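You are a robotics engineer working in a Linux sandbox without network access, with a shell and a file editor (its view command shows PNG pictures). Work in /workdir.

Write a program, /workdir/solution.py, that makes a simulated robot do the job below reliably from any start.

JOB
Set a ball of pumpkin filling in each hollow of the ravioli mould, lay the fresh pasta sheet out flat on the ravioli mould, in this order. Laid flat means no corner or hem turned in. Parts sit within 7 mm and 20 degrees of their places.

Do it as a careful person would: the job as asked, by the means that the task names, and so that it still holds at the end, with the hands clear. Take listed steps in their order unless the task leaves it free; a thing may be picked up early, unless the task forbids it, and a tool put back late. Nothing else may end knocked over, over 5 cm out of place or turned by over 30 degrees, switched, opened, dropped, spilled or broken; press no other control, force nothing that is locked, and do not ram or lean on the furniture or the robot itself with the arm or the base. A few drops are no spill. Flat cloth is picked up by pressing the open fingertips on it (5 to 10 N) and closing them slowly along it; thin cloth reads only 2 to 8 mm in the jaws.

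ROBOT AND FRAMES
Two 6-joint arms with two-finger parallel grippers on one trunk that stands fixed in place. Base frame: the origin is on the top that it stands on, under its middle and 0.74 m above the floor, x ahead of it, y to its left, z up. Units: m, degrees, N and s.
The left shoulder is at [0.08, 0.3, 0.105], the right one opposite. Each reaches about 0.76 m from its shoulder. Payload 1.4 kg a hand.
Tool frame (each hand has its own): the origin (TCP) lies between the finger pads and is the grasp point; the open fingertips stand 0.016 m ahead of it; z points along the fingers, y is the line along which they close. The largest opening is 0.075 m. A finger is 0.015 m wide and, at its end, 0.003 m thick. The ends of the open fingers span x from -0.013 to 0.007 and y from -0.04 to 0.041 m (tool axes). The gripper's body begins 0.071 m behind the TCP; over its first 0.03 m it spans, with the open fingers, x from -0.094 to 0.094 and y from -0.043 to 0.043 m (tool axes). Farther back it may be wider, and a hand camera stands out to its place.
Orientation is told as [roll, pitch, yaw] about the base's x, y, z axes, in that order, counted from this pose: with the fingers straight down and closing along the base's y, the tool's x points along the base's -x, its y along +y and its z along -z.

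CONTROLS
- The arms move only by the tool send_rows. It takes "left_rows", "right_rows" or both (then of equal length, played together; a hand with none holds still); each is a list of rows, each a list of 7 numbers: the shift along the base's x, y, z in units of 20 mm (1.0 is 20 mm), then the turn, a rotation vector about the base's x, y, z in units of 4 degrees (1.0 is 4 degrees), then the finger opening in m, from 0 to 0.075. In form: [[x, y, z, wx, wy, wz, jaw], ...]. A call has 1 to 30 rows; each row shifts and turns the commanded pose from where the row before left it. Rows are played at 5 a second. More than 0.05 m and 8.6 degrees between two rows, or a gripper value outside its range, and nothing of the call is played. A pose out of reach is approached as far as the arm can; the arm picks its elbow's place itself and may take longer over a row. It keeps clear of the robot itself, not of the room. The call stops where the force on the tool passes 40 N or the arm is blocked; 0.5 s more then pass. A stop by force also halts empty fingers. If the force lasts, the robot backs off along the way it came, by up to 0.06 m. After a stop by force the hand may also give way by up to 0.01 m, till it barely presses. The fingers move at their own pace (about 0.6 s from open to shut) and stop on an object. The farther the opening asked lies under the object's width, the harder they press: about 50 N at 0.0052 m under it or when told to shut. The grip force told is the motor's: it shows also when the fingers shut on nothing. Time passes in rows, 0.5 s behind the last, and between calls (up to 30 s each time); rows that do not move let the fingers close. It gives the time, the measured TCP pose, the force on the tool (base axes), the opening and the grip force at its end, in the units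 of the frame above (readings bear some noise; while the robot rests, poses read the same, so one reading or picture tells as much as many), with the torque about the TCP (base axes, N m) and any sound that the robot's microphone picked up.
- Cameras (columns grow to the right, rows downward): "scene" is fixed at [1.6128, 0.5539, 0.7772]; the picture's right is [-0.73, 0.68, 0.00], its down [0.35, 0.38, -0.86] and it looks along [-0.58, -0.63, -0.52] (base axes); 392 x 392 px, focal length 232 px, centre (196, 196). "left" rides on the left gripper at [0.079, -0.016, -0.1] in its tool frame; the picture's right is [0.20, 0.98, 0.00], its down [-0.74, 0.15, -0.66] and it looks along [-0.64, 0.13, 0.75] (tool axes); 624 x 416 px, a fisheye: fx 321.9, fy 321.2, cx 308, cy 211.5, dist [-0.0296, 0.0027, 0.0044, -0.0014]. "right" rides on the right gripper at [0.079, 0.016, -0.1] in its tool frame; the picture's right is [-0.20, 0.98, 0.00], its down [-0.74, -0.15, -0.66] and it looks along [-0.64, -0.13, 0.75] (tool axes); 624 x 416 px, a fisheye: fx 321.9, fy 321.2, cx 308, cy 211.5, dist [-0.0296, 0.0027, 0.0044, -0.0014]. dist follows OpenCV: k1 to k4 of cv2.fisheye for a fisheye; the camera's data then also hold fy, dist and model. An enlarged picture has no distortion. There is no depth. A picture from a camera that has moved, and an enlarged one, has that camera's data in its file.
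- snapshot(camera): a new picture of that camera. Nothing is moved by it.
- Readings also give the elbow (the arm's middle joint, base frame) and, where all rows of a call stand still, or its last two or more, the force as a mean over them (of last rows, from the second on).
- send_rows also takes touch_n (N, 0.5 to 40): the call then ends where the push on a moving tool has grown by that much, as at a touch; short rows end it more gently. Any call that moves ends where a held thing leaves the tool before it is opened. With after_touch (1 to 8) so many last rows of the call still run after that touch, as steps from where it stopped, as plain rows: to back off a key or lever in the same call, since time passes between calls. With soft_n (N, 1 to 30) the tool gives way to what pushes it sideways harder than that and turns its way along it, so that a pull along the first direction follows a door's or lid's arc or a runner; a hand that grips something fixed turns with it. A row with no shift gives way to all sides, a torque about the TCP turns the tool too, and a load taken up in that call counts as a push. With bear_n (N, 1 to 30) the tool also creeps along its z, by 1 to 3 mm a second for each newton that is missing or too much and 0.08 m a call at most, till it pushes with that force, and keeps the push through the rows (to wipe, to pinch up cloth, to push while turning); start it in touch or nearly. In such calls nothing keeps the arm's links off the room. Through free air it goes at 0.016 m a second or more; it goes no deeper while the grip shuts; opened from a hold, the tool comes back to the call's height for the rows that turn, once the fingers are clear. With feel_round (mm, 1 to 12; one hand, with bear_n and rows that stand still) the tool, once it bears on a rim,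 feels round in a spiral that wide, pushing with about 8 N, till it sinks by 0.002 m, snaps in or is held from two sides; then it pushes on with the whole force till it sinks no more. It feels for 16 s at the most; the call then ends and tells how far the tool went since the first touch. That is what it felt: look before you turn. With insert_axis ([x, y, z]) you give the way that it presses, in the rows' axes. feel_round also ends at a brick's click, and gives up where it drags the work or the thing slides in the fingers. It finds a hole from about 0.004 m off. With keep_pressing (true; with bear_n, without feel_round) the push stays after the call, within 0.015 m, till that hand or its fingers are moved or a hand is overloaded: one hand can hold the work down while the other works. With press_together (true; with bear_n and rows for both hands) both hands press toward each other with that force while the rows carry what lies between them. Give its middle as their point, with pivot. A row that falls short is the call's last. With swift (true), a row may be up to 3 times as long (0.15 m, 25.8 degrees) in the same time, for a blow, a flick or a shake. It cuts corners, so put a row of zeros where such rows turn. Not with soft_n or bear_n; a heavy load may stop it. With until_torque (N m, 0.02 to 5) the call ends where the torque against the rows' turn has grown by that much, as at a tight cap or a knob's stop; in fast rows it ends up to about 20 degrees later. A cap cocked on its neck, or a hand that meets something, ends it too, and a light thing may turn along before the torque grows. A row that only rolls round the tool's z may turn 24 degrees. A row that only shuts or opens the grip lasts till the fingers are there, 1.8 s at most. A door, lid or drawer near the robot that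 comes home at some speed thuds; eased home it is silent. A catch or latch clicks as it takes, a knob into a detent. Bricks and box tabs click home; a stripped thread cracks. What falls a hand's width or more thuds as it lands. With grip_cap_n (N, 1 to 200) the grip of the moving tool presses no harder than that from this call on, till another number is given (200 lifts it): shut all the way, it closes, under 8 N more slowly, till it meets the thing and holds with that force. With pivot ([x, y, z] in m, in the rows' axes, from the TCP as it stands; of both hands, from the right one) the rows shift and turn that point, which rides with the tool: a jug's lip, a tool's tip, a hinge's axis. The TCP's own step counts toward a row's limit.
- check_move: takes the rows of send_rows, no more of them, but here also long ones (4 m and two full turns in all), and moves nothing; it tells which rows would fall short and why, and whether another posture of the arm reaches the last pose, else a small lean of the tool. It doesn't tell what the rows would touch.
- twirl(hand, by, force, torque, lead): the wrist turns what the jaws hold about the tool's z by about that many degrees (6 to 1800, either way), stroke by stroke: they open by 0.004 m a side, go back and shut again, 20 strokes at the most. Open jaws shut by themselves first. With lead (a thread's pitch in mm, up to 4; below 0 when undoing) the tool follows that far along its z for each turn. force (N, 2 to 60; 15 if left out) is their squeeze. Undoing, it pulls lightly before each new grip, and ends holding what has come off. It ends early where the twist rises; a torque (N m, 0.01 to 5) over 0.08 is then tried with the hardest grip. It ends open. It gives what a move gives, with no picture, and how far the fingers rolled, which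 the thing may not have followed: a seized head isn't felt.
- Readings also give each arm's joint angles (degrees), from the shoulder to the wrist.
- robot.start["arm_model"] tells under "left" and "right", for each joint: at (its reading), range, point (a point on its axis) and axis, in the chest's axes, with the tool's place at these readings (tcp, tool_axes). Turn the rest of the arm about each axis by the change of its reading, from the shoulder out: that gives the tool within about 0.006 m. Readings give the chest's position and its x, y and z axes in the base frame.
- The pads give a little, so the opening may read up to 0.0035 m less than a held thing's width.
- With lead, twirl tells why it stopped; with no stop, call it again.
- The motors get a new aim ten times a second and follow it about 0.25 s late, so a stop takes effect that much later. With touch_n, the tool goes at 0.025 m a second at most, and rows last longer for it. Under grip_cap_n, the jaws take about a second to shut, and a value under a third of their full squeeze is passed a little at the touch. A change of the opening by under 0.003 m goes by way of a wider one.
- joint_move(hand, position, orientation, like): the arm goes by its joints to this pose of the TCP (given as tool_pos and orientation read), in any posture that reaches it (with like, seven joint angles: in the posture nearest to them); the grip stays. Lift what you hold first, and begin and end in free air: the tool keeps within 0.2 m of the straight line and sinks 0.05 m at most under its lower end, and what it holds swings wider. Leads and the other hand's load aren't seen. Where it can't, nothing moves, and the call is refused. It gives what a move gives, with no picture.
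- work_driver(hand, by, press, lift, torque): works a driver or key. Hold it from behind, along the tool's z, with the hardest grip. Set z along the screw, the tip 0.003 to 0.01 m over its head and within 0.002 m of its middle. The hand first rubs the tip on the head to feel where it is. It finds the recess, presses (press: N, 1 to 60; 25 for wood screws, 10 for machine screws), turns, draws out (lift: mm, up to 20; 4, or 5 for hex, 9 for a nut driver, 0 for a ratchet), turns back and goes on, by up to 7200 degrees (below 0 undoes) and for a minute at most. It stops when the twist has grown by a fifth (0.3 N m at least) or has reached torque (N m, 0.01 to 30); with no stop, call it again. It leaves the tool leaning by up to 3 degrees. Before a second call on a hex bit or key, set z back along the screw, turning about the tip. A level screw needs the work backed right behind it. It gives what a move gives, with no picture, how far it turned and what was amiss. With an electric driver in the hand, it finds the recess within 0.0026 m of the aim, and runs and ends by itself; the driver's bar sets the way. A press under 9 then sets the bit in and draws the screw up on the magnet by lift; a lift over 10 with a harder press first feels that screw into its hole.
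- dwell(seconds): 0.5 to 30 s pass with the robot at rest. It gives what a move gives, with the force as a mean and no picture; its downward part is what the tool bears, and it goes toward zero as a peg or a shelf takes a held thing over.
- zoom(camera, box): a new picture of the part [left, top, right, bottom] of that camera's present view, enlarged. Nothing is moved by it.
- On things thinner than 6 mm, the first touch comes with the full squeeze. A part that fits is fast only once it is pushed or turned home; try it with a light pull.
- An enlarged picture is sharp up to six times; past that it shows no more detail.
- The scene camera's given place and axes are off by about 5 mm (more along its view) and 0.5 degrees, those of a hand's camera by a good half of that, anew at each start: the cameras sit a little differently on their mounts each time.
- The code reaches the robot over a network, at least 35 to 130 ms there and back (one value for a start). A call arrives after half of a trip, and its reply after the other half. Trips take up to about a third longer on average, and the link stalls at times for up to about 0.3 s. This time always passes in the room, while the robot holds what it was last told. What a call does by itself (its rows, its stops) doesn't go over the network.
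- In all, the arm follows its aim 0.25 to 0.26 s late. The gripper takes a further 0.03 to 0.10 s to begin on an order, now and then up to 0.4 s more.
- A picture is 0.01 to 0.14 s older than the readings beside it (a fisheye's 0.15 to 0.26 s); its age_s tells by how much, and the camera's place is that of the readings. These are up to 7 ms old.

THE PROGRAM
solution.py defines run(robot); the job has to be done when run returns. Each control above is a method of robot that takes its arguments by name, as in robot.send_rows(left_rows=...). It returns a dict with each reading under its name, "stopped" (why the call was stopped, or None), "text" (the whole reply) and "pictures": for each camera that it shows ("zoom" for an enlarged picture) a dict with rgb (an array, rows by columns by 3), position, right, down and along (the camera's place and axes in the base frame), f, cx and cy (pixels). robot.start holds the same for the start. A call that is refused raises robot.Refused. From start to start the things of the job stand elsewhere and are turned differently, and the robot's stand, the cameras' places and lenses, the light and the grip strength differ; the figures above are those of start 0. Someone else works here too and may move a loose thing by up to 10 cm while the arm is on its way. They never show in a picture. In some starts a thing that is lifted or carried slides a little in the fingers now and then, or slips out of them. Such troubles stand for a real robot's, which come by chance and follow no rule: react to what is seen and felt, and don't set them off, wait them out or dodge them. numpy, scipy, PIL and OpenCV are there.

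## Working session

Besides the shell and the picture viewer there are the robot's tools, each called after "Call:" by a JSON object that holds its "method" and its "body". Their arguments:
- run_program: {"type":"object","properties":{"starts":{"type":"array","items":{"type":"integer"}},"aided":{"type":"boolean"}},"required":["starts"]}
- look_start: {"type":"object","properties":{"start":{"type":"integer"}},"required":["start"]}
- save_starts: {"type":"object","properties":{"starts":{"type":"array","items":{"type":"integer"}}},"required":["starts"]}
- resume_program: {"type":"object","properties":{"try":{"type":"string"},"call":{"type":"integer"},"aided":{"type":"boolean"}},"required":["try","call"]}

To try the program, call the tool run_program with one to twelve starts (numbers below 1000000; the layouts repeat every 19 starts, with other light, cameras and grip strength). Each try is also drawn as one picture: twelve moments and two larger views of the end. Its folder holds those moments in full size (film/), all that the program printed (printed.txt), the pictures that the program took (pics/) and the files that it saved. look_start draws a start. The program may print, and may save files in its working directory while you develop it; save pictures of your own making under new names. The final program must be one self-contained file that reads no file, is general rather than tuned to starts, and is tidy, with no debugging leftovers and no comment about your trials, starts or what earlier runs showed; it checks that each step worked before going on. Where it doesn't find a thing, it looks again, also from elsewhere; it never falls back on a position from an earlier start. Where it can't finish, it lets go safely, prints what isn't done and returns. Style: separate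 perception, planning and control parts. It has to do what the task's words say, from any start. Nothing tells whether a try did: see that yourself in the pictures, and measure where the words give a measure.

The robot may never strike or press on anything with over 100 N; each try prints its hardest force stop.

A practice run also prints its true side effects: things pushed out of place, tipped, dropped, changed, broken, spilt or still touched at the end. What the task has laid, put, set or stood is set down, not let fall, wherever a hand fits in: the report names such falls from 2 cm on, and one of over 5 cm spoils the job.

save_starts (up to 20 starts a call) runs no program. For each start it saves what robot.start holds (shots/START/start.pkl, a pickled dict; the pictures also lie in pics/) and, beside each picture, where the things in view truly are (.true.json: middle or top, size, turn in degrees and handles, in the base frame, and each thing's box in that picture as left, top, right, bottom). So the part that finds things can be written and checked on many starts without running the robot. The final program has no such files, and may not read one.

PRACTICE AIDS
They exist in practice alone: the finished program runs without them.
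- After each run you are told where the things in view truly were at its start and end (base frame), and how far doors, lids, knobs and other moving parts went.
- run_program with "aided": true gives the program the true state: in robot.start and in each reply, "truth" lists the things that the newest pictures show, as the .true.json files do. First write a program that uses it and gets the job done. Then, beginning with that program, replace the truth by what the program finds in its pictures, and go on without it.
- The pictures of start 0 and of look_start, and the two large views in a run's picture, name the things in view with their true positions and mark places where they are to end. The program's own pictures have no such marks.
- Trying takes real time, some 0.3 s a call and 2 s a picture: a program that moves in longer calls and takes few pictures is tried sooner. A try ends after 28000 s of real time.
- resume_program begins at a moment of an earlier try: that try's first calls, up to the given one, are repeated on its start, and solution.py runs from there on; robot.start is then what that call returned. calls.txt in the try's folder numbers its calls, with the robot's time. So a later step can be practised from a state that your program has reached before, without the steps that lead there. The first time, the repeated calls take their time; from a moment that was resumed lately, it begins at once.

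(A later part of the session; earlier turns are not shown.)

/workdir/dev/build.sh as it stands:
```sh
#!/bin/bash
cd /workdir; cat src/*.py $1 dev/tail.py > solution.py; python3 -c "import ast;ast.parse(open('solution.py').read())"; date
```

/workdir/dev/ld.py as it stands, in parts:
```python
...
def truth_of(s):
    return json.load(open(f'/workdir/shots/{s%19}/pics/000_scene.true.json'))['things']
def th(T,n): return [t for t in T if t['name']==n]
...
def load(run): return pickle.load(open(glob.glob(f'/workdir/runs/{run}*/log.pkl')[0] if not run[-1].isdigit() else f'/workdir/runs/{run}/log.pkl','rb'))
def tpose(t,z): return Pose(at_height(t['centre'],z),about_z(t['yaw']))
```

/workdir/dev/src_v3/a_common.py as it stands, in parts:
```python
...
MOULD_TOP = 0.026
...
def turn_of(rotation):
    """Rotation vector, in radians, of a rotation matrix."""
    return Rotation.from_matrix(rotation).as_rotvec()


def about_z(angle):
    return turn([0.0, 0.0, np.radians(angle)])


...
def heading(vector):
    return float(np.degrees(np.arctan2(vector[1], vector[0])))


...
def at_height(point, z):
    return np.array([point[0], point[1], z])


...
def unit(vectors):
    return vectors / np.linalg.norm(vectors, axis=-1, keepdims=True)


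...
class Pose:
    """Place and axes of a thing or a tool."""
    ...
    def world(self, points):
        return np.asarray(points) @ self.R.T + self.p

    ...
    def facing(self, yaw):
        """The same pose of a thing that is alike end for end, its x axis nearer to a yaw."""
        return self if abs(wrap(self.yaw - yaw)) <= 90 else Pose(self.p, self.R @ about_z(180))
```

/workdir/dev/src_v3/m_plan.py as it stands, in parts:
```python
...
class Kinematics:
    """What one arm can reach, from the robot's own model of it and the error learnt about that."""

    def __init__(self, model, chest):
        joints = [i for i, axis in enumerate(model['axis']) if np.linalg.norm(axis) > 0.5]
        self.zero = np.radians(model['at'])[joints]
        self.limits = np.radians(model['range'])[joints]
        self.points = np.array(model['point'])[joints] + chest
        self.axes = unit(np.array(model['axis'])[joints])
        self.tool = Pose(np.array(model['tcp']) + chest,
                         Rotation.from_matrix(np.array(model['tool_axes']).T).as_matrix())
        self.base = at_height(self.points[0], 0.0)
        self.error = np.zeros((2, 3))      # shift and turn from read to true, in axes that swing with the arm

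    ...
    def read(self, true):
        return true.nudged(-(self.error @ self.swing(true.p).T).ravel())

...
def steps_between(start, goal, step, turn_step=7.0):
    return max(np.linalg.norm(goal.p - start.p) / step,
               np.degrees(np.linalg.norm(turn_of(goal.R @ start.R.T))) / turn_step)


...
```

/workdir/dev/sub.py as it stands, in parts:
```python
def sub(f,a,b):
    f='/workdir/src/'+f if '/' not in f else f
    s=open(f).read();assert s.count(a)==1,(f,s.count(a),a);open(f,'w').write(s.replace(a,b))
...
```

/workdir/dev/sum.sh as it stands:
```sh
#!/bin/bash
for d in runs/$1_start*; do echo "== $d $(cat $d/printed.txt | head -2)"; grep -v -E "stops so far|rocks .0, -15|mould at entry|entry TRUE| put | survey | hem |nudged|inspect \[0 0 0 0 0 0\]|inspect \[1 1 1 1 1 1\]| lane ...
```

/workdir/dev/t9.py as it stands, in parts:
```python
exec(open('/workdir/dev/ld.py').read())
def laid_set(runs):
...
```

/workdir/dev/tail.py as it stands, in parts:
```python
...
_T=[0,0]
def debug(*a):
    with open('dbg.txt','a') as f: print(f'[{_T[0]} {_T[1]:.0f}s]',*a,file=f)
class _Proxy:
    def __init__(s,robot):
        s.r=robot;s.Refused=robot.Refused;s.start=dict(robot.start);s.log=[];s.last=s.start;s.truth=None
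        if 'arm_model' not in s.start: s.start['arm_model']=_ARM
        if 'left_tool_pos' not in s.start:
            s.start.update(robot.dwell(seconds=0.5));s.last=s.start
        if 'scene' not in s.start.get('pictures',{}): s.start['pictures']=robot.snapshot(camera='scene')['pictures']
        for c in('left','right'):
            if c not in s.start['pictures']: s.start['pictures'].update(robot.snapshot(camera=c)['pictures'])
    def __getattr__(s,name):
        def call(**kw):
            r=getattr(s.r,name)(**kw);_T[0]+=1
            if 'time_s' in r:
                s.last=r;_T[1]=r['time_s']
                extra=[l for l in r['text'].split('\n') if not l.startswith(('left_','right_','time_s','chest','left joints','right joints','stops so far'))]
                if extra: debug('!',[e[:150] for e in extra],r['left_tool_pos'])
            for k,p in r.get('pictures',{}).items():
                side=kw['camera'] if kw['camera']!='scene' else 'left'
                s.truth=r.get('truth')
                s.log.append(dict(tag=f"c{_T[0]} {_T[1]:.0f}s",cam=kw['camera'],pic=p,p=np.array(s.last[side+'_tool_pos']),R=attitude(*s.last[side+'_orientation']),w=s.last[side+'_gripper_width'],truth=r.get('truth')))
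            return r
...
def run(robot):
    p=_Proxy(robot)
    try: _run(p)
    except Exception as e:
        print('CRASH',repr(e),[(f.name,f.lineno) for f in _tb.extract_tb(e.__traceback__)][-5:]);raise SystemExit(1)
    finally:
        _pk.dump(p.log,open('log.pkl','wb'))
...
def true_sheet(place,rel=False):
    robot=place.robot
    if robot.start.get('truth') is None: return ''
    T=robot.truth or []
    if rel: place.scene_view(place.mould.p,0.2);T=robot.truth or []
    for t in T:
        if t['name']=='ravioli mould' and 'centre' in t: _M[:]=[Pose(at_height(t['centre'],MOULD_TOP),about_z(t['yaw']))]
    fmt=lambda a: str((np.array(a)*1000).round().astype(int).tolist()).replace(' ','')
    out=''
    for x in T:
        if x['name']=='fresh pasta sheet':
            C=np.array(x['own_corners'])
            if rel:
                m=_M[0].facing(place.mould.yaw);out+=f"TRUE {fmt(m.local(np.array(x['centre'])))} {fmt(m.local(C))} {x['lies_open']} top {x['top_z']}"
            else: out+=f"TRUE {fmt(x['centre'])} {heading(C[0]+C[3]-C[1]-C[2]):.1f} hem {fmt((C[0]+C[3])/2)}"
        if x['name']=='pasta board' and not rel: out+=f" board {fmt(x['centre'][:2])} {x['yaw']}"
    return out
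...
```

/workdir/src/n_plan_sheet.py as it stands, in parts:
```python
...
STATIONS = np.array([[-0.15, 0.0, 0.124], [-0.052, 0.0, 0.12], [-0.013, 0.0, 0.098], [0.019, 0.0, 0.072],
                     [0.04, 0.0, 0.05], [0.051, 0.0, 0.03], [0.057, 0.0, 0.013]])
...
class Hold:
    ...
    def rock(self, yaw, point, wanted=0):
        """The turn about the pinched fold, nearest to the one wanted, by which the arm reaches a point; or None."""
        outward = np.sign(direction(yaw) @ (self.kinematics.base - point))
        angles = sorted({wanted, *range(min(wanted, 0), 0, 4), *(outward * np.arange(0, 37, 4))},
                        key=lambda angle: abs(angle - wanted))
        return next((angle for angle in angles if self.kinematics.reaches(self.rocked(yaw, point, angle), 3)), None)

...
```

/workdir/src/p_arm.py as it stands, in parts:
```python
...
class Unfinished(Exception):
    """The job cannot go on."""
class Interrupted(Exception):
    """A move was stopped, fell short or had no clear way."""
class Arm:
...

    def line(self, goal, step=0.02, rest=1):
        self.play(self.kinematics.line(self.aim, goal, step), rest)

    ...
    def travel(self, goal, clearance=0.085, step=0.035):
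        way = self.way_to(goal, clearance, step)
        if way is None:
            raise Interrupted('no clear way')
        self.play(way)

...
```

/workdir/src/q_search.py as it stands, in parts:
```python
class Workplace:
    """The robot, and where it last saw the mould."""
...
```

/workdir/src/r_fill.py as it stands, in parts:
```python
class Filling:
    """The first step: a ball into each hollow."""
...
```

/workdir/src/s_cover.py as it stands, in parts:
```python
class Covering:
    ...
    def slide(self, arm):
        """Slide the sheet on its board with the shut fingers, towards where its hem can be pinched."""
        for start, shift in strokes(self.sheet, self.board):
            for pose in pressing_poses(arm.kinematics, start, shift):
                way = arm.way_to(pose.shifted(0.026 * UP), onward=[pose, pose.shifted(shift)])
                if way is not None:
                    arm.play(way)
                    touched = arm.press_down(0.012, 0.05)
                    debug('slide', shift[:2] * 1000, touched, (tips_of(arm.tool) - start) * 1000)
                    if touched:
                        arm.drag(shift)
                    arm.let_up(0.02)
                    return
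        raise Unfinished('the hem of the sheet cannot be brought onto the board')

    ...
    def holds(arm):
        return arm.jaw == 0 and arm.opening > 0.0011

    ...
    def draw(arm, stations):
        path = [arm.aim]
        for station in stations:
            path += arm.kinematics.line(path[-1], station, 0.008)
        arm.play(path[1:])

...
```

```bash
cd /workdir && for s in 18 4 11; do echo == $s; grep -v "stops so far" runs/037_start$s/dbg.txt | sed -E 's/^\[[^]]*\] //; s/ +/ /g' | cut -c1-110; done
```

```text
== 18
x0.3 lag [-0.1 0.9 -1.3] F [ 1.2 -0.7 0.9] elbow 114.2 sh -11.1 wr 62.2
 down lag [-1.5 1.1 -0.2] F [ 2.1 -0.2 0.9] elbow 117.6 sh -11.4 wr 59.1
 down lag [-1.1 1.5 1.6] F [-1. -0.2 0.5] elbow 120.5 sh -11.3 wr 55.8
 down lag [-0.8 0.3 1.3] F [-0.5 0.6 0.2] elbow 123.6 sh -10.8 wr 52.2
 up lag [0.6 0.1 0.4] F [ 0. -0.3 -1.4] elbow 120.5 sh -11.0 wr 55.5
 up lag [ 0.4 0.2 -0.3] F [ 0.7 -0.1 -1.1] elbow 117.5 sh -11.3 wr 58.7
x0.42 lag [0.8 0.8 1.3] F [-1.5 -0.9 -1.1] elbow 86.8 sh 14.8 wr 63.0
 down lag [-0.5 0.7 0.6] F [1.9 0. 1. ] elbow 90.2 sh 14.9 wr 59.9
 down lag [-1.6 -0.5 0.2] F [ 1.5 -0.4 0.1] elbow 93.7 sh 14.9 wr 56.5
 down lag [-0.3 0.9 2.4] F [ 0.1 -0.4 1.5] elbow 96.1 sh 15.3 wr 53.5
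 up lag [-0.8 1. -1.2] F [-0.2 -0.2 -2.1] elbow 93.9 sh 15.0 wr 56.1
 up lag [-0.2 0.3 -1.5] F [-0.3 0.3 -1.8] elbow 90.7 sh 14.9 wr 59.3
x0.5 lag [0.1 0.9 0.3] F [-5.4 -0.5 -2.4] elbow 58.3 sh 34.8 wr 71.5
 down lag [-0.7 0.3 -1.2] F [ 3.5 -0.1 1.4] elbow 61.9 sh 34.9 wr 68.6
 down lag [-1.3 1.1 -0.4] F [ 2.8 -0.3 0.6] elbow 66.1 sh 34.2 wr 64.9
 down lag [-0.4 0.2 -0.9] F [2.4 0. 0.2] elbow 69.7 sh 34.2 wr 61.3
 up lag [ 0.2 1. -0.3] F [-1.7 0.2 -1.1] elbow 66.5 sh 34.1 wr 64.2
 up lag [ 0.2 -0.2 -0.7] F [-3.5 0.2 -0.6] elbow 62.9 sh 34.2 wr 67.6
lean lag [-1.9 -0.9 -1.3] F [3.7 0.3 0.9] elbow 69.5 sh 28.9 wr 62.0
x0.540 lag [ 0.7 -0.3 0.8] F [-5.2 -0.6 -2. ] elbow 50.3 sh 40.7 wr 68.6
x0.555 lag [-0.3 0. 0.1] F [-4.5 0.6 -1.4] elbow 39.9 sh 46.7 wr 73.2
x0.545 lag [-0.7 -0.7 -1.8] F [4.7 0.3 2.5] elbow 46.7 sh 43.1 wr 70.6
x0.530 lag [-2.3 -0.6 -1.2] F [ 4.6 -0.4 1.6] elbow 56.0 sh 37.4 wr 67.0
== 4
x0.3 lag [ 0.3 -0.7 0.4] F [1.4 0.2 1.3] elbow 113.6 sh -10.9 wr 62.7
 down lag [-0.2 0.5 0. ] F [1.2 0.5 0.1] elbow 117.1 sh -11.0 wr 59.2
 down lag [ 0. -0.2 -0.4] F [0. 0.4 1. ] elbow 120.6 sh -10.9 wr 55.5
 down lag [ 0.1 -0.4 0.5] F [1.2 0.3 0.9] elbow 123.3 sh -10.4 wr 52.2
 up lag [ 0.3 0. -1.8] F [ 0.5 0.4 -1.5] elbow 120.8 sh -10.8 wr 55.1
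 up lag [ 0.6 0. -0.5] F [-0.4 -0.5 -0.7] elbow 117.3 sh -11.0 wr 58.8
x0.42 lag [ 0.1 -0.3 -0.8] F [-2.7 -0.1 -1.8] elbow 87.3 sh 14.8 wr 62.7
 down lag [-1.3 -0.3 0.7] F [0. 0.2 1.1] elbow 90.3 sh 14.8 wr 60.0
 down lag [-0.7 0. 1.3] F [ 0.1 -0.3 0.8] elbow 93.2 sh 15.1 wr 56.8
 down lag [-0.7 -0.6 1. ] F [0. 0.4 0.7] elbow 96.2 sh 15.5 wr 53.4
 up lag [ 0. 0.1 -1.2] F [ 1. 1.5 -0.5] elbow 93.5 sh 15.4 wr 56.4
 up lag [ 0.3 0. -1.4] F [-0.4 -0.1 -1.1] elbow 90.3 sh 15.2 wr 59.7
x0.5 lag [-0.3 0.6 1.4] F [-4.2 0.4 -1.8] elbow 57.6 sh 35.1 wr 72.2
 down lag [-0.4 0.4 -1.1] F [-0.3 0. 0.5] elbow 61.5 sh 35.1 wr 68.9
 down lag [ 0. 0. -1.7] F [ 3.8 -0.5 0.8] elbow 65.5 sh 34.8 wr 65.2
 down lag [-0.7 -0.2 -0.3] F [ 3.5 -0.5 0.9] elbow 69.2 sh 34.4 wr 61.8
 up lag [ 0.8 0. -0.4] F [ 0.3 -0.2 0.4] elbow 65.9 sh 34.4 wr 64.6
 up lag [0.6 0.7 0. ] F [-3.9 0.3 -0.7] elbow 62.1 sh 34.6 wr 68.1
lean lag [-1.3 0.2 -2. ] F [ 3. -0.4 1.3] elbow 69.5 sh 29.0 wr 61.7
x0.540 lag [-0.8 1.1 0. ] F [-4.4 0.3 -1.5] elbow 51.3 sh 40.2 wr 68.1
x0.555 lag [0.3 1.2 1.1] F [-5.5 -0.8 -3.4] elbow 39.6 sh 46.7 wr 73.3
x0.545 lag [-0.3 0.7 -2.9] F [4.6 0.2 2.3] elbow 46.8 sh 43.1 wr 70.5
x0.530 lag [-0.6 0.3 -1.9] F [ 3.9 -0.4 1.3] elbow 55.5 sh 37.8 wr 67.0
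== 11
x0.3 lag [0.6 0.1 0.8] F [ 1.7 -0.5 0.7] elbow 113.7 sh -11.2 wr 62.5
 down lag [-0.9 0.4 1.7] F [0.1 0. 2.3] elbow 117.2 sh -11.5 wr 59.4
 down lag [-0.5 0.3 1.5] F [-0.3 1.2 0.3] elbow 120.5 sh -11.2 wr 55.7
 down lag [-1. 0.8 1.8] F [-0.5 -0.5 0.7] elbow 123.5 sh -10.8 wr 52.3
 up lag [ 0.1 -0.1 0.5] F [ 0.8 -0.1 -1.2] elbow 120.6 sh -11.1 wr 55.4
 up lag [ 0. 0.7 -1.1] F [ 0. 0. -1.9] elbow 117.8 sh -11.4 wr 58.5
x0.42 lag [0.4 0.5 1.1] F [-2.9 0.2 -1.2] elbow 87.0 sh 14.8 wr 63.0
 down lag [-0.5 0.4 2.2] F [-0.8 0. 0.1] elbow 90.0 sh 14.8 wr 60.2
 down lag [-1.8 0.4 0.6] F [0.2 0.7 0.3] elbow 93.8 sh 14.8 wr 56.5
 down lag [-0.7 0.6 2. ] F [-0.5 0.3 0.8] elbow 96.3 sh 15.2 wr 53.4
 up lag [-0.3 0.5 -0.5] F [-0.8 0. -1.1] elbow 93.8 sh 15.0 wr 56.1
 up lag [-0.4 -0.3 -0.7] F [ 0.2 -0.2 -1.3] elbow 90.7 sh 14.8 wr 59.4
x0.5 lag [-1.2 0.5 0.5] F [-3.4 0.1 -1.4] elbow 58.6 sh 34.5 wr 71.5
 down lag [-1.2 0.7 1.1] F [1. 0.2 1.1] elbow 62.1 sh 34.4 wr 68.6
 down lag [-0.9 -0.1 -0.6] F [2.4 0.3 0.6] elbow 66.3 sh 34.2 wr 64.7
 down lag [-0.9 -0.3 -0.2] F [1.6 0. 0. ] elbow 69.8 sh 34.1 wr 61.3
 up lag [-0.2 0.4 -1.2] F [1.5 0.9 0. ] elbow 66.6 sh 34.1 wr 64.3
 up lag [-0.2 0.2 0. ] F [-1.6 0.1 -0.7] elbow 62.5 sh 34.3 wr 67.9
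lean lag [-1.8 0.6 -0.8] F [3.4 0.1 0.4] elbow 69.8 sh 28.7 wr 61.7
x0.540 lag [-0.9 0.8 0.6] F [-4.8 -0.8 -1.4] elbow 50.9 sh 40.3 wr 68.5
x0.555 lag [-0.9 0.4 1.9] F [ 0.3 -0.2 0.7] elbow 40.7 sh 46.0 wr 72.8
x0.545 lag [-2.1 0.2 -1.4] F [ 3.4 -0.6 0.7] elbow 48.1 sh 42.1 wr 69.8
x0.530 lag [-1.5 0.4 -1.8] F [ 4.1 -0.8 1.6] elbow 56.6 sh 37.2 wr 66.3
```

```bash
cd /workdir && cut -c1-220 runs/035_start4/dbg.txt | head -40; grep -c . runs/035_start4/dbg.txt; grep -h '!' runs/03[05]_start*/dbg.txt | grep -v "stops so far" | sed -E 's/^\[[^]]*\] //; s/\] \[.*//; s/[0-9.]+/N/g' | sort | uniq -c
```

```text
[7 8s] survey left [390.5  93.2  26. ] 56.0
[106 101s] put 2 err [-0.1  0.9 -8.7]
[108 102s] put 2 err [-0.2  1.  -8.9]
[110 103s] put 2 err [-0.3  1.1 -9.1]
[112 104s] put 2 err [-0.3  1.2 -9.2]
[114 105s] put 2 err [-0.6  1.2 -9.1]
[125 111s] put 2 err [ -0.2  -0.7 -11.2]
[127 112s] put 2 err [ -0.2  -0.8 -11.1]
[129 114s] put 2 err [ -0.2  -0.7 -11. ]
[131 115s] put 2 err [ -0.2  -0.8 -11. ]
[133 116s] put 2 err [ -0.2  -0.7 -10.9]
[144 122s] put 2 err [  0.5  -0.9 -10.8]
[146 123s] put 2 err [  0.7  -0.5 -10.6]
[148 124s] put 2 err [  0.9  -0.5 -10.5]
[150 125s] put 2 err [  0.8  -0.5 -10.4]
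[152 126s] put 2 err [  0.9  -0.5 -10.4]
[163 132s] put 2 err [ -0.6   0.4 -11.1]
[165 134s] put 2 err [ -0.4   0.4 -11.1]
[167 135s] put 2 err [ -0.5   0.3 -11. ]
[169 136s] put 2 err [ -0.5   0.4 -11. ]
[171 137s] put 2 err [ -0.5   0.4 -10.9]
[182 143s] put 2 err [  0.4  -0.2 -10.4]
[184 144s] put 2 err [ -0.1   0.1 -10.2]
[186 145s] put 2 err [  0.    0.1 -10.2]
[188 146s] put 2 err [ -0.    0.1 -10.2]
[190 148s] put 2 err [ -0.2   0.1 -10.3]
[201 154s] put 2 err [  0.7  -0.5 -10.6]
[203 155s] put 2 err [  0.7  -0.5 -10.5]
[205 156s] put 2 err [  0.6  -0.5 -10.4]
[207 157s] put 2 err [  0.7  -0.5 -10.5]
[209 158s] put 2 err [  0.8  -0.6 -10.5]
[220 164s] put 2 err [  0.2  -0.6 -10. ]
[222 166s] put 2 err [  0.2  -0.6 -10.1]
[224 167s] put 2 err [  0.   -0.6 -10.1]
[226 168s] put 2 err [ -0.1  -0.5 -10.2]
[228 169s] put 2 err [ -0.1  -0.5 -10.2]
[239 175s] put 2 err [ -0.8  -0.2 -11.5]
[241 176s] put 2 err [ -0.7  -0.2 -11.4]
[243 177s] put 2 err [ -0.7  -0.2 -11.3]
[245 179s] put 2 err [ -0.7  -0.2 -11.3]
216
      2 ! ['stopped in row N (left hand): the held thing left the tool; the commanded pose is now the measured one'
```

```bash
cd /workdir && cat > dev/xf.py <<'EOF'
def experiment(robot):
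    place=Workplace(robot)
    arm=place.arms[0]
    play,jaws=arm.play,arm.set_jaws
    def note(tag):
        debug(tag,'off',(arm._read.p-arm._sent.p)*1000,'rot',np.degrees(turn_of(arm._read.R@arm._sent.R.T)),'at',arm._read.p*1000,'F',arm.force)
        if _T[0]>112: raise Unfinished('enough')
    def p2(poses,rest=1): play(poses,rest);note(f'play{len(poses)}r{rest}')
    def j2(*a,**k): jaws(*a,**k);note('jaws')
    arm.play,arm.set_jaws=p2,j2
    try: Filling(place).run()
    except Unfinished: pass
EOF
dev/build.sh dev/xf.py
```

```text
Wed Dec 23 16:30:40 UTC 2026
```

Call:
{"method": "run_program", "body": {"starts": [4], "aided": true}}

```text
start 4: the program ran to its end; ended at 108 s after 113 calls; force stops 0; side effects: none; picture: runs/038_start4/film.png
truly, at the start (base frame, m): ravioli mould middle [0.391, 0.091, 0.013], turned 53.0 degrees; pumpkin filling ball middle [0.254, -0.114, 0.018], turned -119.0 degrees; fresh pasta sheet middle [0.597, 0.287, 0.025], its own corners [[0.572, 0.177, 0.009], [0.704, 0.313, 0.001], [0.617, 0.396, 0.029], [0.487, 0.266, 0.029]], 99% lying open; ravioli mould top [0.391, 0.091, 0.026], turned 53.0 degrees; pasta board middle [0.569, 0.286, 0.014], turned 49.0 degrees; white platter middle [0.18, -0.133, 0.006], turned 43.0 degrees
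truly, at the end (base frame, m): ravioli mould middle [0.391, 0.091, 0.013], turned 53.0 degrees; pumpkin filling ball middle [0.156, -0.208, 0.018], turned 49.0 degrees; pumpkin filling ball middle [0.416, 0.071, 0.021], turned 41.0 degrees; pumpkin filling ball middle [0.403, 0.159, 0.021], turned -76.0 degrees; pumpkin filling ball middle [0.108, -0.15, 0.018], turned -52.0 degrees; pumpkin filling ball middle [0.329, 0.061, 0.021], turned -138.0 degrees; pumpkin filling ball middle [0.366, 0.109, 0.021], turned 79.0 degrees; fresh pasta sheet middle [0.597, 0.287, 0.025], its own corners [[0.572, 0.177, 0.009], [0.704, 0.313, 0.001], [0.617, 0.396, 0.029], [0.487, 0.266, 0.029]], 99% lying open; ravioli mould top [0.391, 0.091, 0.026], turned 53.0 degrees; pasta board middle [0.569, 0.286, 0.014], turned 49.0 degrees; white platter middle [0.18, -0.133, 0.006], turned 43.0 degrees
```

```bash
cd /workdir && sed -E 's/ +/ /g' runs/038_start4/dbg.txt | cut -c1-130
```

```text
[6 8s] play10r1 off [ 1.6 1.1 -3.4] rot [-0. 0.1 0. ] at [344.8 107.7 136.6] F [ 0.8 -0.3 0.2]
[7 8s] survey left [391.4 90.6 26. ] 56.0
[11 12s] play12r1 off [-1.4 1.8 0.1] rot [-0. -0. 0.] at [183. -72.4 75.3] F [-0.9 3. -0.5]
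[13 14s] play3r1 off [ 0.4 0.6 -0.1] rot [-0. 0. 0.4] at [198.6 -64.8 45.1] F [-0.9 2.9 -1.2]
[15 15s] play2r1 off [-0.4 0.1 1.1] rot [-0.2 -0.1 0.3] at [198.1 -66.2 34.8] F [0.4 0. 0.8]
[16 16s] play1r1 off [-0. 0.5 1.4] rot [-0.1 -0. 0.4] at [198.8 -66. 34. ] F [-0.1 0.1 0.3]
[17 19s] jaws off [-0.1 0.6 0.6] rot [-0.1 -0. 0. ] at [198.7 -65.9 33.2] F [ 1. -2.2 2.1]
[20 23s] play14r1 off [-0.1 1.3 -0.5] rot [ 0.3 0.5 -0.2] at [364.8 109.8 66.7] F [-0.6 0.7 -0.6]
[22 24s] play3r1 off [0.6 1.9 1.9] rot [ 0. 0. -0.2] at [364.3 108.2 46.9] F [0.2 0.2 0.9]
[23 25s] play1r1 off [-0.3 1.3 1.1] rot [ 0.1 0.2 -0.2] at [362.8 105.7 44.3] F [-1.8 1.6 -0.6]
[24 26s] play1r1 off [-0.9 1. 0.3] rot [ 0.1 0.2 -0.2] at [363.1 106.1 44.2] F [-1.4 0.8 0.2]
[25 27s] play1r1 off [-0.8 0.8 -0. ] rot [ 0.1 0.1 -0.1] at [363.8 106.1 44.7] F [-1.2 1. 0.5]
[27 29s] jaws off [-0.4 0.7 -0.3] rot [ 0.1 0.1 -0.1] at [364.2 106. 44.4] F [-2.2 -0.1 -0.1]
[28 30s] play2r0 off [ 0.8 0.8 -1.5] rot [ 0.2 0.3 -0.1] at [365.4 106.1 68.7] F [-0.6 0.3 -1.1]
[32 34s] play14r1 off [ 0.2 0.6 -0.5] rot [-0.3 0.1 0.1] at [ 149.9 -111.3 74.7] F [-0.2 0.2 0.3]
[34 35s] play3r1 off [-0.5 1.3 -0.8] rot [ 0.2 0.2 -0.1] at [ 146.2 -107.8 45.7] F [ 1. -3.8 0.7]
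[36 36s] play2r1 off [0.2 1. 0.3] rot [ 0. 0.2 -0.2] at [ 145.2 -108.5 35.7] F [ 0.5 -1.5 1. ]
[37 38s] play1r1 off [-0.6 1.6 0.5] rot [ 0. 0.2 -0.2] at [ 144.1 -108.9 35.6] F [-0.9 2.5 -0.6]
[38 38s] play1r1 off [-0.4 0.9 0.6] rot [-0.1 0.2 -0.1] at [ 145.2 -110.1 35.5] F [-0.1 3.2 -0.6]
[39 42s] jaws off [-0.1 0.4 0.6] rot [-0.3 0.1 -0.1] at [ 145.5 -110.6 35.5] F [-0.4 -0.4 0.7]
[42 45s] play14r1 off [-0.2 1.2 -1.2] rot [ 0.2 -0.1 -0. ] at [328.1 57.5 66. ] F [ 2.4 -2.3 -0.3]
[44 47s] play3r1 off [ 0.3 -0.5 1. ] rot [-0. -0.3 -0.2] at [326.8 55.3 47.2] F [0.2 0.5 0.9]
[45 48s] play1r1 off [ 0. -0.5 1.1] rot [-0. -0.3 -0.2] at [326.3 55.8 46.4] F [0.2 0.9 1. ]
[47 50s] jaws off [-0.3 -0.2 0.9] rot [ 0.1 -0.2 -0.2] at [326. 56.1 46.2] F [ 0.6 -0.1 0.8]
[48 51s] play2r0 off [ 0.3 -0.4 -2.3] rot [ 0.1 -0.2 -0.2] at [326.6 55.9 67.9] F [-0.2 1.5 -0.2]
[52 54s] play10r1 off [-1.2 -1.5 1.7] rot [-0.1 -0.1 -0. ] at [ 249.7 -115.9 76.9] F [-0.4 -1. -0.1]
[54 55s] play3r1 off [-1.8 1.1 -1. ] rot [ 0.2 0.1 -0. ] at [ 248.9 -115.4 44.6] F [ 2.3 -5.9 1.2]
[56 56s] play2r1 off [-1.7 0.1 -0.1] rot [ 0.1 0. -0.1] at [ 248.9 -116.8 34.3] F [ 0. 1.6 -0.1]
[57 58s] play1r1 off [-1.5 -0.6 0.9] rot [-0.2 -0.1 0.1] at [ 250.8 -117.6 35.3] F [-1.1 4. -1.7]
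[58 58s] play1r1 off [-1.2 0.5 -0.5] rot [0.1 0. 0.1] at [ 250.9 -115.8 33. ] F [-1.1 0.7 0.1]
[59 59s] play1r1 off [-0.6 -0.8 1. ] rot [-0.4 -0.2 0.1] at [ 251.3 -118.2 35.8] F [-1.3 4.3 -0.3]
[60 62s] jaws off [-0.8 -0.6 -0.1] rot [-0.4 -0.3 0.1] at [ 251.1 -118. 34.7] F [ 2.1 -3.2 1.8]
[63 66s] play17r1 off [ 0. 0.4 -0.3] rot [-0. -0. 0.] at [393.4 159.4 66.9] F [ 1.6 -1.7 -0.5]
[65 67s] play1r0 off [ 0.9 0. -0.3] rot [-0.2 -0.5 0.1] at [403.2 155.9 66.9] F [-3.3 1.8 -0.5]
[66 68s] play2r1 off [-0.7 0.4 0.3] rot [-0.1 -0.2 0.1] at [401.6 156.3 50.4] F [-1.8 -0.3 0.5]
[67 69s] play1r1 off [-0.2 0.7 0. ] rot [-0.1 -0.2 0.1] at [402.7 156.1 49.9] F [-2.4 0.4 -0.7]
[69 70s] play1r1 off [-0.3 0.8 0.2] rot [-0.1 -0.1 0.2] at [402. 157.1 44.9] F [-1. -0.3 0.2]
[70 71s] play1r1 off [-0.9 0.9 -0.2] rot [-0. -0.1 0.1] at [401.7 156.4 44.4] F [-1.5 0.9 -0.3]
[72 73s] jaws off [-0.7 0.7 -0.8] rot [-0. -0. 0.1] at [401.9 156.2 43.8] F [-2.6 1. -1. ]
[73 74s] play2r0 off [ 0.3 0.1 -2.4] rot [-0. -0. 0.] at [402.9 155.6 67.8] F [-0.4 0.6 -1.1]
[81 79s] play19r1 off [-0.1 -0.6 0.8] rot [-0.4 0.2 -0.3] at [ 106.5 -163.4 76. ] F [-0.5 4.9 -0.1]
[83 81s] play3r1 off [ 0.8 0.9 -0.5] rot [ 0.3 0.3 -0.3] at [ 101.9 -154. 47.1] F [ 0.7 -3.9 0.2]
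[85 82s] play2r1 off [-0.2 -0.1 3.3] rot [-0.1 0.3 -0.3] at [ 100. -155. 40.2] F [ 0.5 -1.1 0.1]
[86 83s] ! ["left hand out of reach, approached as far as the arm can: row 1 (row 1: the arm would meet the robot's body; short by
[86 83s] interrupted out of reach
[87 84s] play4r0 off [-0.3 0. -3.6] rot [-0.1 -0.1 -0. ] at [ 99.7 -155. 66.6] F [ 0.5 -0.9 0. ]
[91 86s] play7r1 off [ 1.3 -0.2 1.1] rot [-0.5 -0.5 0.6] at [ 200.5 -159.4 76.3] F [-1.6 6.7 -1.3]
[93 88s] play3r1 off [ 0.9 0.7 -2.2] rot [ 0. -0.3 0.4] at [ 198.9 -159.3 44. ] F [ 0.3 -1.6 -0.3]
[95 89s] play2r1 off [ 1.1 0.5 -2.1] rot [ 0. -0.3 0.4] at [ 198.5 -159.6 33.5] F [ 1.8 -3.2 0.6]
[96 90s] play1r1 off [ 1.4 -0.4 -2.8] rot [-0.2 -0.4 0.3] at [ 197.7 -160.9 35. ] F [ 2.3 -2.7 0.1]
[97 92s] play1r1 off [ 0.7 -1.1 -3.5] rot [-0.1 -0.4 0.2] at [ 196.8 -160.8 34.9] F [0.3 0.5 0. ]
[98 92s] play1r1 off [ 0.5 -0.3 -3.6] rot [-0. -0.3 0.3] at [ 197.2 -159.3 35.6] F [ 0.7 -3.8 -0.2]
[99 96s] jaws off [ 0.2 -0. -2.2] rot [ 0.1 -0.4 0.2] at [ 196.9 -159. 37. ] F [ 0.4 -3.1 0.8]
[102 100s] play17r1 off [ 0.6 -0.3 -1.9] rot [ 0.2 -0.4 0.1] at [417.6 71.9 65.3] F [ 3. -1.7 0.5]
[104 101s] play1r0 off [ 0.3 0. -2.5] rot [ 0.3 -0.3 -0.2] at [411.9 69.3 64.7] F [ 3. -2.1 -0.5]
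[105 102s] play2r1 off [-1.1 -0.1 -1.1] rot [ 0.2 -0.4 -0.2] at [410.5 69.2 51.8] F [ 1.6 -1. 1.5]
[106 103s] play1r1 off [-1.3 -0.5 -2.2] rot [ 0.2 -0.5 -0.2] at [411.3 68.8 51.8] F [-2. 1.2 -0.3]
[107 104s] play1r1 off [-0.4 -0.5 -2.6] rot [ 0. -0.7 -0.1] at [412.5 69.3 52.6] F [-2.1 1. -0.2]
[108 105s] play1r1 off [ 0.6 -0.6 -2.6] rot [ 0. -0.7 -0.2] at [412.5 69.2 52.9] F [-1.6 0.9 -0.3]
[110 106s] play1r1 off [-0.5 0.2 -0.7] rot [ 0.1 -0.6 -0.1] at [411.6 70.2 45.5] F [-1.8 0.9 0.1]
[111 107s] play1r1 off [-0.7 -0. -0.9] rot [ 0. -0.7 -0.1] at [411.9 69.8 46. ] F [-2.7 1.7 -1. ]
[113 108s] jaws off [-0.5 -0.4 -1.2] rot [ 0. -0.5 0.1] at [412.1 69.4 45.7] F [-0.3 0.9 -0.3]
```

```bash
cd /workdir && sed -n 75,112p runs/035_start4/calls.txt | tr '\n' ';'; cat > dev/xf.py <<'EOF'
def experiment(robot):
    def go(dz):
        r=robot.send_rows(left_rows=[[0,0,dz/20,0,0,0,0.0],[0,0,0,0,0,0,0.0]])
        debug(dz,np.array(r['left_tool_pos'])*1000,r['left_orientation'],r['left_contact_force'],r['left_ft_torque'],r['left_gripper_width'],r['left_joint angles'])
    debug(robot.start.get('text'))
    for dz in (0,4,4,4,4,4,-4,-4,-4,-4,-4,-3,-3): go(dz)
    robot.zoom(camera='scene',box=[200,120,300,220])
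EOF
dev/build.sh dev/xf.py
```

```text
75 73.7 s send_rows;76 74.6 s send_rows;77 74.7 s snapshot;78 76.2 s send_rows;79 77.1 s send_rows;80 77.3 s check_move;81 77.4 s check_move;82 77.5 s check_move;83 77.6 s check_move;84 77.7 s check_move;85 78.0 s check_move;86 78.1 s check_move;87 82.6 s send_rows;88 82.7 s snapshot;89 84.2 s send_rows;90 84.3 s snapshot;91 85.5 s send_rows;92 86.5 s send_rows;93 87.4 s send_rows;94 88.4 s send_rows;95 91.1 s send_rows;96 91.2 s check_move;97 91.3 s check_move;98 96.1 s send_rows;99 96.1 s snapshot;100 97.0 s send_rows;101 98.4 s send_rows;102 98.4 s snapshot;103 99.5 s send_rows;104 99.5 s snapshot;105 100.6 s send_rows;106 100.6 s snapshot;107 101.7 s send_rows;108 101.7 s snapshot;109 102.8 s send_rows;110 102.8 s snapshot;111 103.9 s send_rows;112 104.0 s snapshot;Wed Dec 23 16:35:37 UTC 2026
```

Call:
{"method": "resume_program", "body": {"try": "035_start4", "call": 109, "aided": true}}

```text
start 4: the program ran to its end; ended at 116 s after 17 calls; force stops 0; side effects: rv ball3 is still touched; picture: runs/039_start4/film.png
truly, at the start (base frame, m): ravioli mould middle [0.391, 0.091, 0.013], turned 53.0 degrees; pumpkin filling ball middle [0.254, -0.114, 0.018], turned -119.0 degrees; fresh pasta sheet middle [0.597, 0.287, 0.025], its own corners [[0.572, 0.177, 0.009], [0.704, 0.313, 0.001], [0.617, 0.396, 0.029], [0.487, 0.266, 0.029]], 99% lying open; ravioli mould top [0.391, 0.091, 0.026], turned 53.0 degrees; pasta board middle [0.569, 0.286, 0.014], turned 49.0 degrees; white platter middle [0.18, -0.133, 0.006], turned 43.0 degrees
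truly, at the end (base frame, m): ravioli mould middle [0.391, 0.091, 0.013], turned 53.0 degrees; pumpkin filling ball middle [0.204, -0.157, 0.018], turned 1.0 degrees; pumpkin filling ball middle [0.404, 0.159, 0.021], turned -77.0 degrees; pumpkin filling ball middle [0.416, 0.071, 0.037], turned -32.0 degrees; pumpkin filling ball middle [0.329, 0.059, 0.021], turned -138.0 degrees; pumpkin filling ball middle [0.366, 0.109, 0.021], turned 79.0 degrees; fresh pasta sheet middle [0.597, 0.287, 0.025], its own corners [[0.572, 0.177, 0.009], [0.704, 0.313, 0.001], [0.617, 0.396, 0.029], [0.487, 0.266, 0.029]], 99% lying open; ravioli mould top [0.391, 0.091, 0.026], turned 53.0 degrees; pasta board middle [0.569, 0.286, 0.014], turned 49.0 degrees; white platter middle [0.18, -0.133, 0.006], turned 43.0 degrees
```

```bash
cd /workdir && sed -E 's/ +/ /g' runs/039_start4/dbg.txt | cut -c1-200
```

```text
[0 0s] time_s: 102.8
left_tool_pos: [0.4147, 0.0685, 0.055]
left_orientation: [-0.3, -12.9, -32.4]
left_contact_force: [-1.6, 0.9, -0.9]
left_ft_torque: [0.03, -0.04, -0.01]
left_gripper_width: 0.0281
left_grasp_force: 6.0
left_joint angles: [33.0, 32.6, 0.0, 77.6, 56.9, 89.9, 0.6]
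left_elbow: [0.1961, 0.2111, 0.3268]
right_tool_pos: [0.1525, -0.5533, 0.1401]
right_orientation: [-0.1, 0.2, -70.0]
right_contact_force: [0.0, -0.7, 0.3]
right_ft_torque: [-0.04, 0.01, 0.0]
right_gripper_width: 0.075
right_grasp_force: 0.1
right_joint angles: [-69.9, 9.4, 0.0, 91.0, 79.8, 90.1, 0.1]
right_elbow: [0.0819, -0.3588, 0.3659]
left joints allow a turn about the tool's z of: [120.0, -120.0]
chest position: [0.0, 0.0001, 0.1049]
chest axes: [[1.0, 0.0, 0.0], [0.0, 1.0, 0.0], [0.0, 0.0, 1.0]]
[1 104s] 0 [414.7 68.4 55.1] [-0.3, -12.9, -32.4] [-0.7, 0.4, -1.2] [-0.01, -0.03, 0.01] 0.0281 [33.0, 32.6, 0.0, 77.6, 56.9, 89.9, 0.6]
[2 105s] 4 [415. 68.2 58.9] [-0.3, -12.9, -32.4] [-1.3, -0.3, -0.9] [-0.01, -0.01, 0.01] 0.0281 [33.0, 32.6, 0.0, 76.7, 57.8, 89.9, 0.6]
[3 106s] 4 [414.5 68.7 62.2] [-0.3, -12.7, -32.4] [0.7, -0.6, -1.6] [-0.04, 0.01, -0.01] 0.0281 [33.0, 32.5, 0.0, 76.1, 58.7, 89.9, 0.6]
[4 107s] 4 [414.2 67.8 66.6] [-0.3, -12.7, -32.5] [-0.2, 0.1, -1.0] [-0.02, -0.01, -0.02] 0.0281 [33.1, 32.5, 0.0, 75.1, 59.7, 89.9, 0.6]
[5 108s] 4 [414.7 68.1 70.6] [-0.3, -12.7, -32.5] [1.0, 0.3, -1.2] [-0.01, -0.03, -0.03] 0.0281 [33.1, 32.5, 0.0, 74.2, 60.6, 89.9, 0.6]
[6 109s] 4 [415. 67.7 75.5] [-0.3, -12.9, -32.5] [2.3, -2.9, -0.4] [-0.01, 0.0, 0.02] 0.0281 [33.1, 32.4, 0.0, 73.3, 61.4, 89.9, 0.6]
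[7 110s] -4 [414. 69.1 72.3] [-0.3, -12.5, -32.4] [3.1, -1.6, 0.2] [-0.02, 0.03, -0.02] 0.0281 [33.0, 32.4, 0.0, 73.9, 61.1, 89.9, 0.6]
[8 111s] -4 [414. 68.8 68.3] [-0.3, -12.6, -32.4] [2.2, -1.5, 0.3] [0.0, 0.01, 0.02] 0.0281 [33.0, 32.5, 0.0, 74.8, 60.2, 89.9, 0.6]
[9 112s] -4 [414.3 68.3 64.8] [-0.3, -12.7, -32.5] [2.4, 0.0, 0.8] [0.03, 0.02, 0.01] 0.0281 [33.1, 32.5, 0.0, 75.5, 59.3, 89.9, 0.6]
[10 113s] -4 [414.6 68.1 61.5] [-0.3, -12.8, -32.5] [-0.5, 0.2, 0.2] [0.01, 0.02, 0.02] 0.0281 [33.1, 32.5, 0.0, 76.2, 58.4, 89.9, 0.6]
[11 114s] -4 [414.4 68.2 57.3] [-0.3, -12.8, -32.5] [-1.3, -0.1, 0.5] [0.04, 0.03, -0.04] 0.0281 [33.1, 32.6, 0.0, 77.1, 57.6, 89.9, 0.6]
[12 114s] -3 [413.5 68.5 54.1] [-0.3, -12.7, -32.5] [1.3, -0.4, 0.0] [0.03, 0.02, -0.02] 0.0281 [33.1, 32.6, 0.0, 77.8, 56.9, 89.9, 0.6]
[13 116s] -3 [414.1 68. 51.3] [-0.3, -12.8, -32.5] [-0.6, 0.3, 0.2] [0.01, 0.04, 0.0] 0.0281 [33.1, 32.7, 0.0, 78.3, 56.2, 89.9, 0.6]
```

```bash
cd /workdir && cp -r src dev/src_v4 && cat > /tmp/e.py <<'EOF'
exec(open('dev/sub.py').read())
sub('m_plan.py','''        self.tool = Pose(np.array(model['tcp'])''','''        upper, fore = unit(np.diff(self.points[1:4], axis=0))
        self.limits[2, 0] = self.zero[2] - np.arccos(upper @ fore) + np.radians(self.LEAST_BEND)
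        self.tool = Pose(np.array(model['tcp'])''')
sub('m_plan.py','''error learnt about that."""
''','''error learnt about that."""

    LEAST_BEND = 20      # of the elbow; in a straight arm the joints' friction reads as a large force
''')
sub('p_arm.py','''    def line(self, goal, step=0.02, rest=1):
''','''    def follow(self, way):
        """Play a way that ends in free air, and make up for an aim that has come apart from the robot's own."""
        self.play(way)
        if steps_between(self._sent, self._read, 0.004, 2.0) > 1:
            debug('resync', (self._read.p - self._sent.p) * 1000, np.degrees(turn_of(self._read.R @ self._sent.R.T)))
            self._sent = self._read
            self.line(way[-1])

    def line(self, goal, step=0.02, rest=1):
''')
sub('p_arm.py','''            raise Interrupted('no clear way')
        self.play(way)''','''            raise Interrupted('no clear way')
        self.follow(way)''')
sub('q_search.py','''        arm.play(way)''','''        arm.follow(way)''')
sub('s_cover.py','''                    arm.play(way)''','''                    arm.follow(way)''')
sub('s_cover.py','''        arm.play(path[1:])''','''        arm.follow(path[1:])''')
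sub('dev/tail.py',"""if extra: debug('!',[e[:150] for e in extra],r['left_tool_pos'])""","""if extra: debug('!',[e[:150] for e in extra],r['left_tool_pos'],r['left_joint angles'])""")
EOF
python3 /tmp/e.py
cat > /tmp/h.py <<'EOF'
exec(open('/workdir/dev/ld.py').read())
for s in range(19):
    st=pickle.load(open(f'/workdir/shots/{s}/start.pkl','rb'));T=truth_of(s)
    m=[t for t in th(T,'ravioli mould') if 'centre' in t][0];sh=th(T,'fresh pasta sheet')[0]
    C=np.array(sh['own_corners']);sheet=Pose(at_height(sh['centre'],0),about_z(heading(C[0]+C[3]-C[1]-C[2])))
    mould=tpose(m,MOULD_TOP);sheet=sheet.facing(heading(mould.p-sheet.p));mould=mould.facing(sheet.yaw)
    out=[]
    for b in (-10,20):
        Kinematics.LEAST_BEND=b
        k=Kinematics(st['arm_model']['left'],np.array(st['chest position']))
        H=holds(k,sheet,mould);out.append([(h.side,h.pitch,[h.rock(mould.yaw,p) for p in mould.world(STATIONS[[0,1,-1]])]) for h in H[:1]]+[len(H)])
    print(s,str(out).replace('np.float64','').replace('np.int64',''))
EOF
python3 /tmp/h.py; grep -n -E "lost|survey" runs/035_start14/dbg.txt | head -30 | cut -c1-60 | tr '\n' ';'
```

```text
0 [[(1, -20, [(4.0), 0, 0]), 6], [(1, -24, [0, 0, 0]), 5]]
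1 [[(-1, 0, [0, 0, 0]), 15], [(-1, 0, [0, 0, 0]), 15]]
2 [[(1, -16, [(4.0), 0, 0]), 6], [(1, -20, [0, 0, 0]), 5]]
3 [[(1, -16, [0, 0, 0]), 6], [(1, -20, [0, 0, 0]), 5]]
4 [[(1, -16, [0, 0, 0]), 6], [(1, -20, [0, 0, 0]), 5]]
5 [[(1, -16, [0, 0, 0]), 6], [(1, -20, [0, 0, 0]), 5]]
6 [[(1, -20, [0, 0, 0]), 6], [(1, -20, [0, 0, 0]), 5]]
7 [[(1, -24, [0, 0, 0]), 6], [(1, -20, [(8.0), 0, 0]), 5]]
8 [[(1, -16, [(8.0), 0, 0]), 6], [(1, -20, [(4.0), 0, 0]), 5]]
9 [[(-1, 0, [(4.0), 0, 0]), 18], [(-1, 0, [(4.0), 0, 0]), 18]]
10 [[(1, -20, [0, 0, 0]), 6], [(1, -20, [0, 0, 0]), 5]]
11 [[(1, -20, [0, 0, 0]), 6], [(1, -20, [0, 0, 0]), 5]]
12 [[(1, -16, [(8.0), 0, 0]), 6], [(1, -20, [(4.0), 0, 0]), 5]]
13 [[(1, -16, [(8.0), 0, 0]), 6], [(1, -20, [(4.0), 0, 0]), 5]]
14 [[(-1, 0, [(4.0), 0, 0]), 21], [(-1, 0, [(4.0), 0, 0]), 21]]
15 [[(1, -16, [0, 0, 0]), 6], [(1, -20, [0, 0, 0]), 5]]
16 [[(1, -16, [(16.0), 0, 0]), 6], [(1, -20, [(16.0), 0, 0]), 5]]
17 [[(1, -16, [(12.0), 0, 0]), 6], [(1, -20, [(8.0), 0, 0]), 5]]
18 [[(1, -16, [(16.0), (4.0), 0]), 6], [(1, -20, [(16.0), 0, 0]), 5]]
1:[7 9s] survey left [190.8 176.6  26. ] 96.4;3:[116 88s] mould lost;4:[119 91s] survey left [188.8 175.7  25.8] 96.6;6:[133 101s] mould lost;7:[136 104s] survey left [188.6 175.3  25.8] 96.4;9:[153 116s] mould lost;10:[156 119s] survey left [189.  175.7  26. ] 96.5;12:[168 126s] mould lost;13:[171 130s] survey left [188.6 175.   25.8] 96.5;15:[183 137s] mould lost;16:[186 140s] survey left [189.  175.1  26. ] 96.5;18:[199 148s] mould lost;19:[202 152s] survey left [188.6 175.4  26. ] 96.5;21:[214 159s] mould lost;22:[217 162s] survey left [188.5 175.4  26. ] 96.4;24:[232 171s] mould lost;25:[235 174s] survey left [189.  175.2  25.8] 96.5;27:[251 185s] mould lost;28:[254 188s] survey left [188.8 175.3  26. ] 96.4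;30:[268 196s] mould lost;31:[271 200s] survey left [188.6 175.3  26.1] 96.3;33:[290 212s] mould lost;34:[293 216s] survey left [188.7 175.3  25.9] 96.5;37:[388 316s] survey left [189.8 177.8  26.4] 96.6;46:[444 398s] survey left [190.3 177.3  26.8] 96.5;
```

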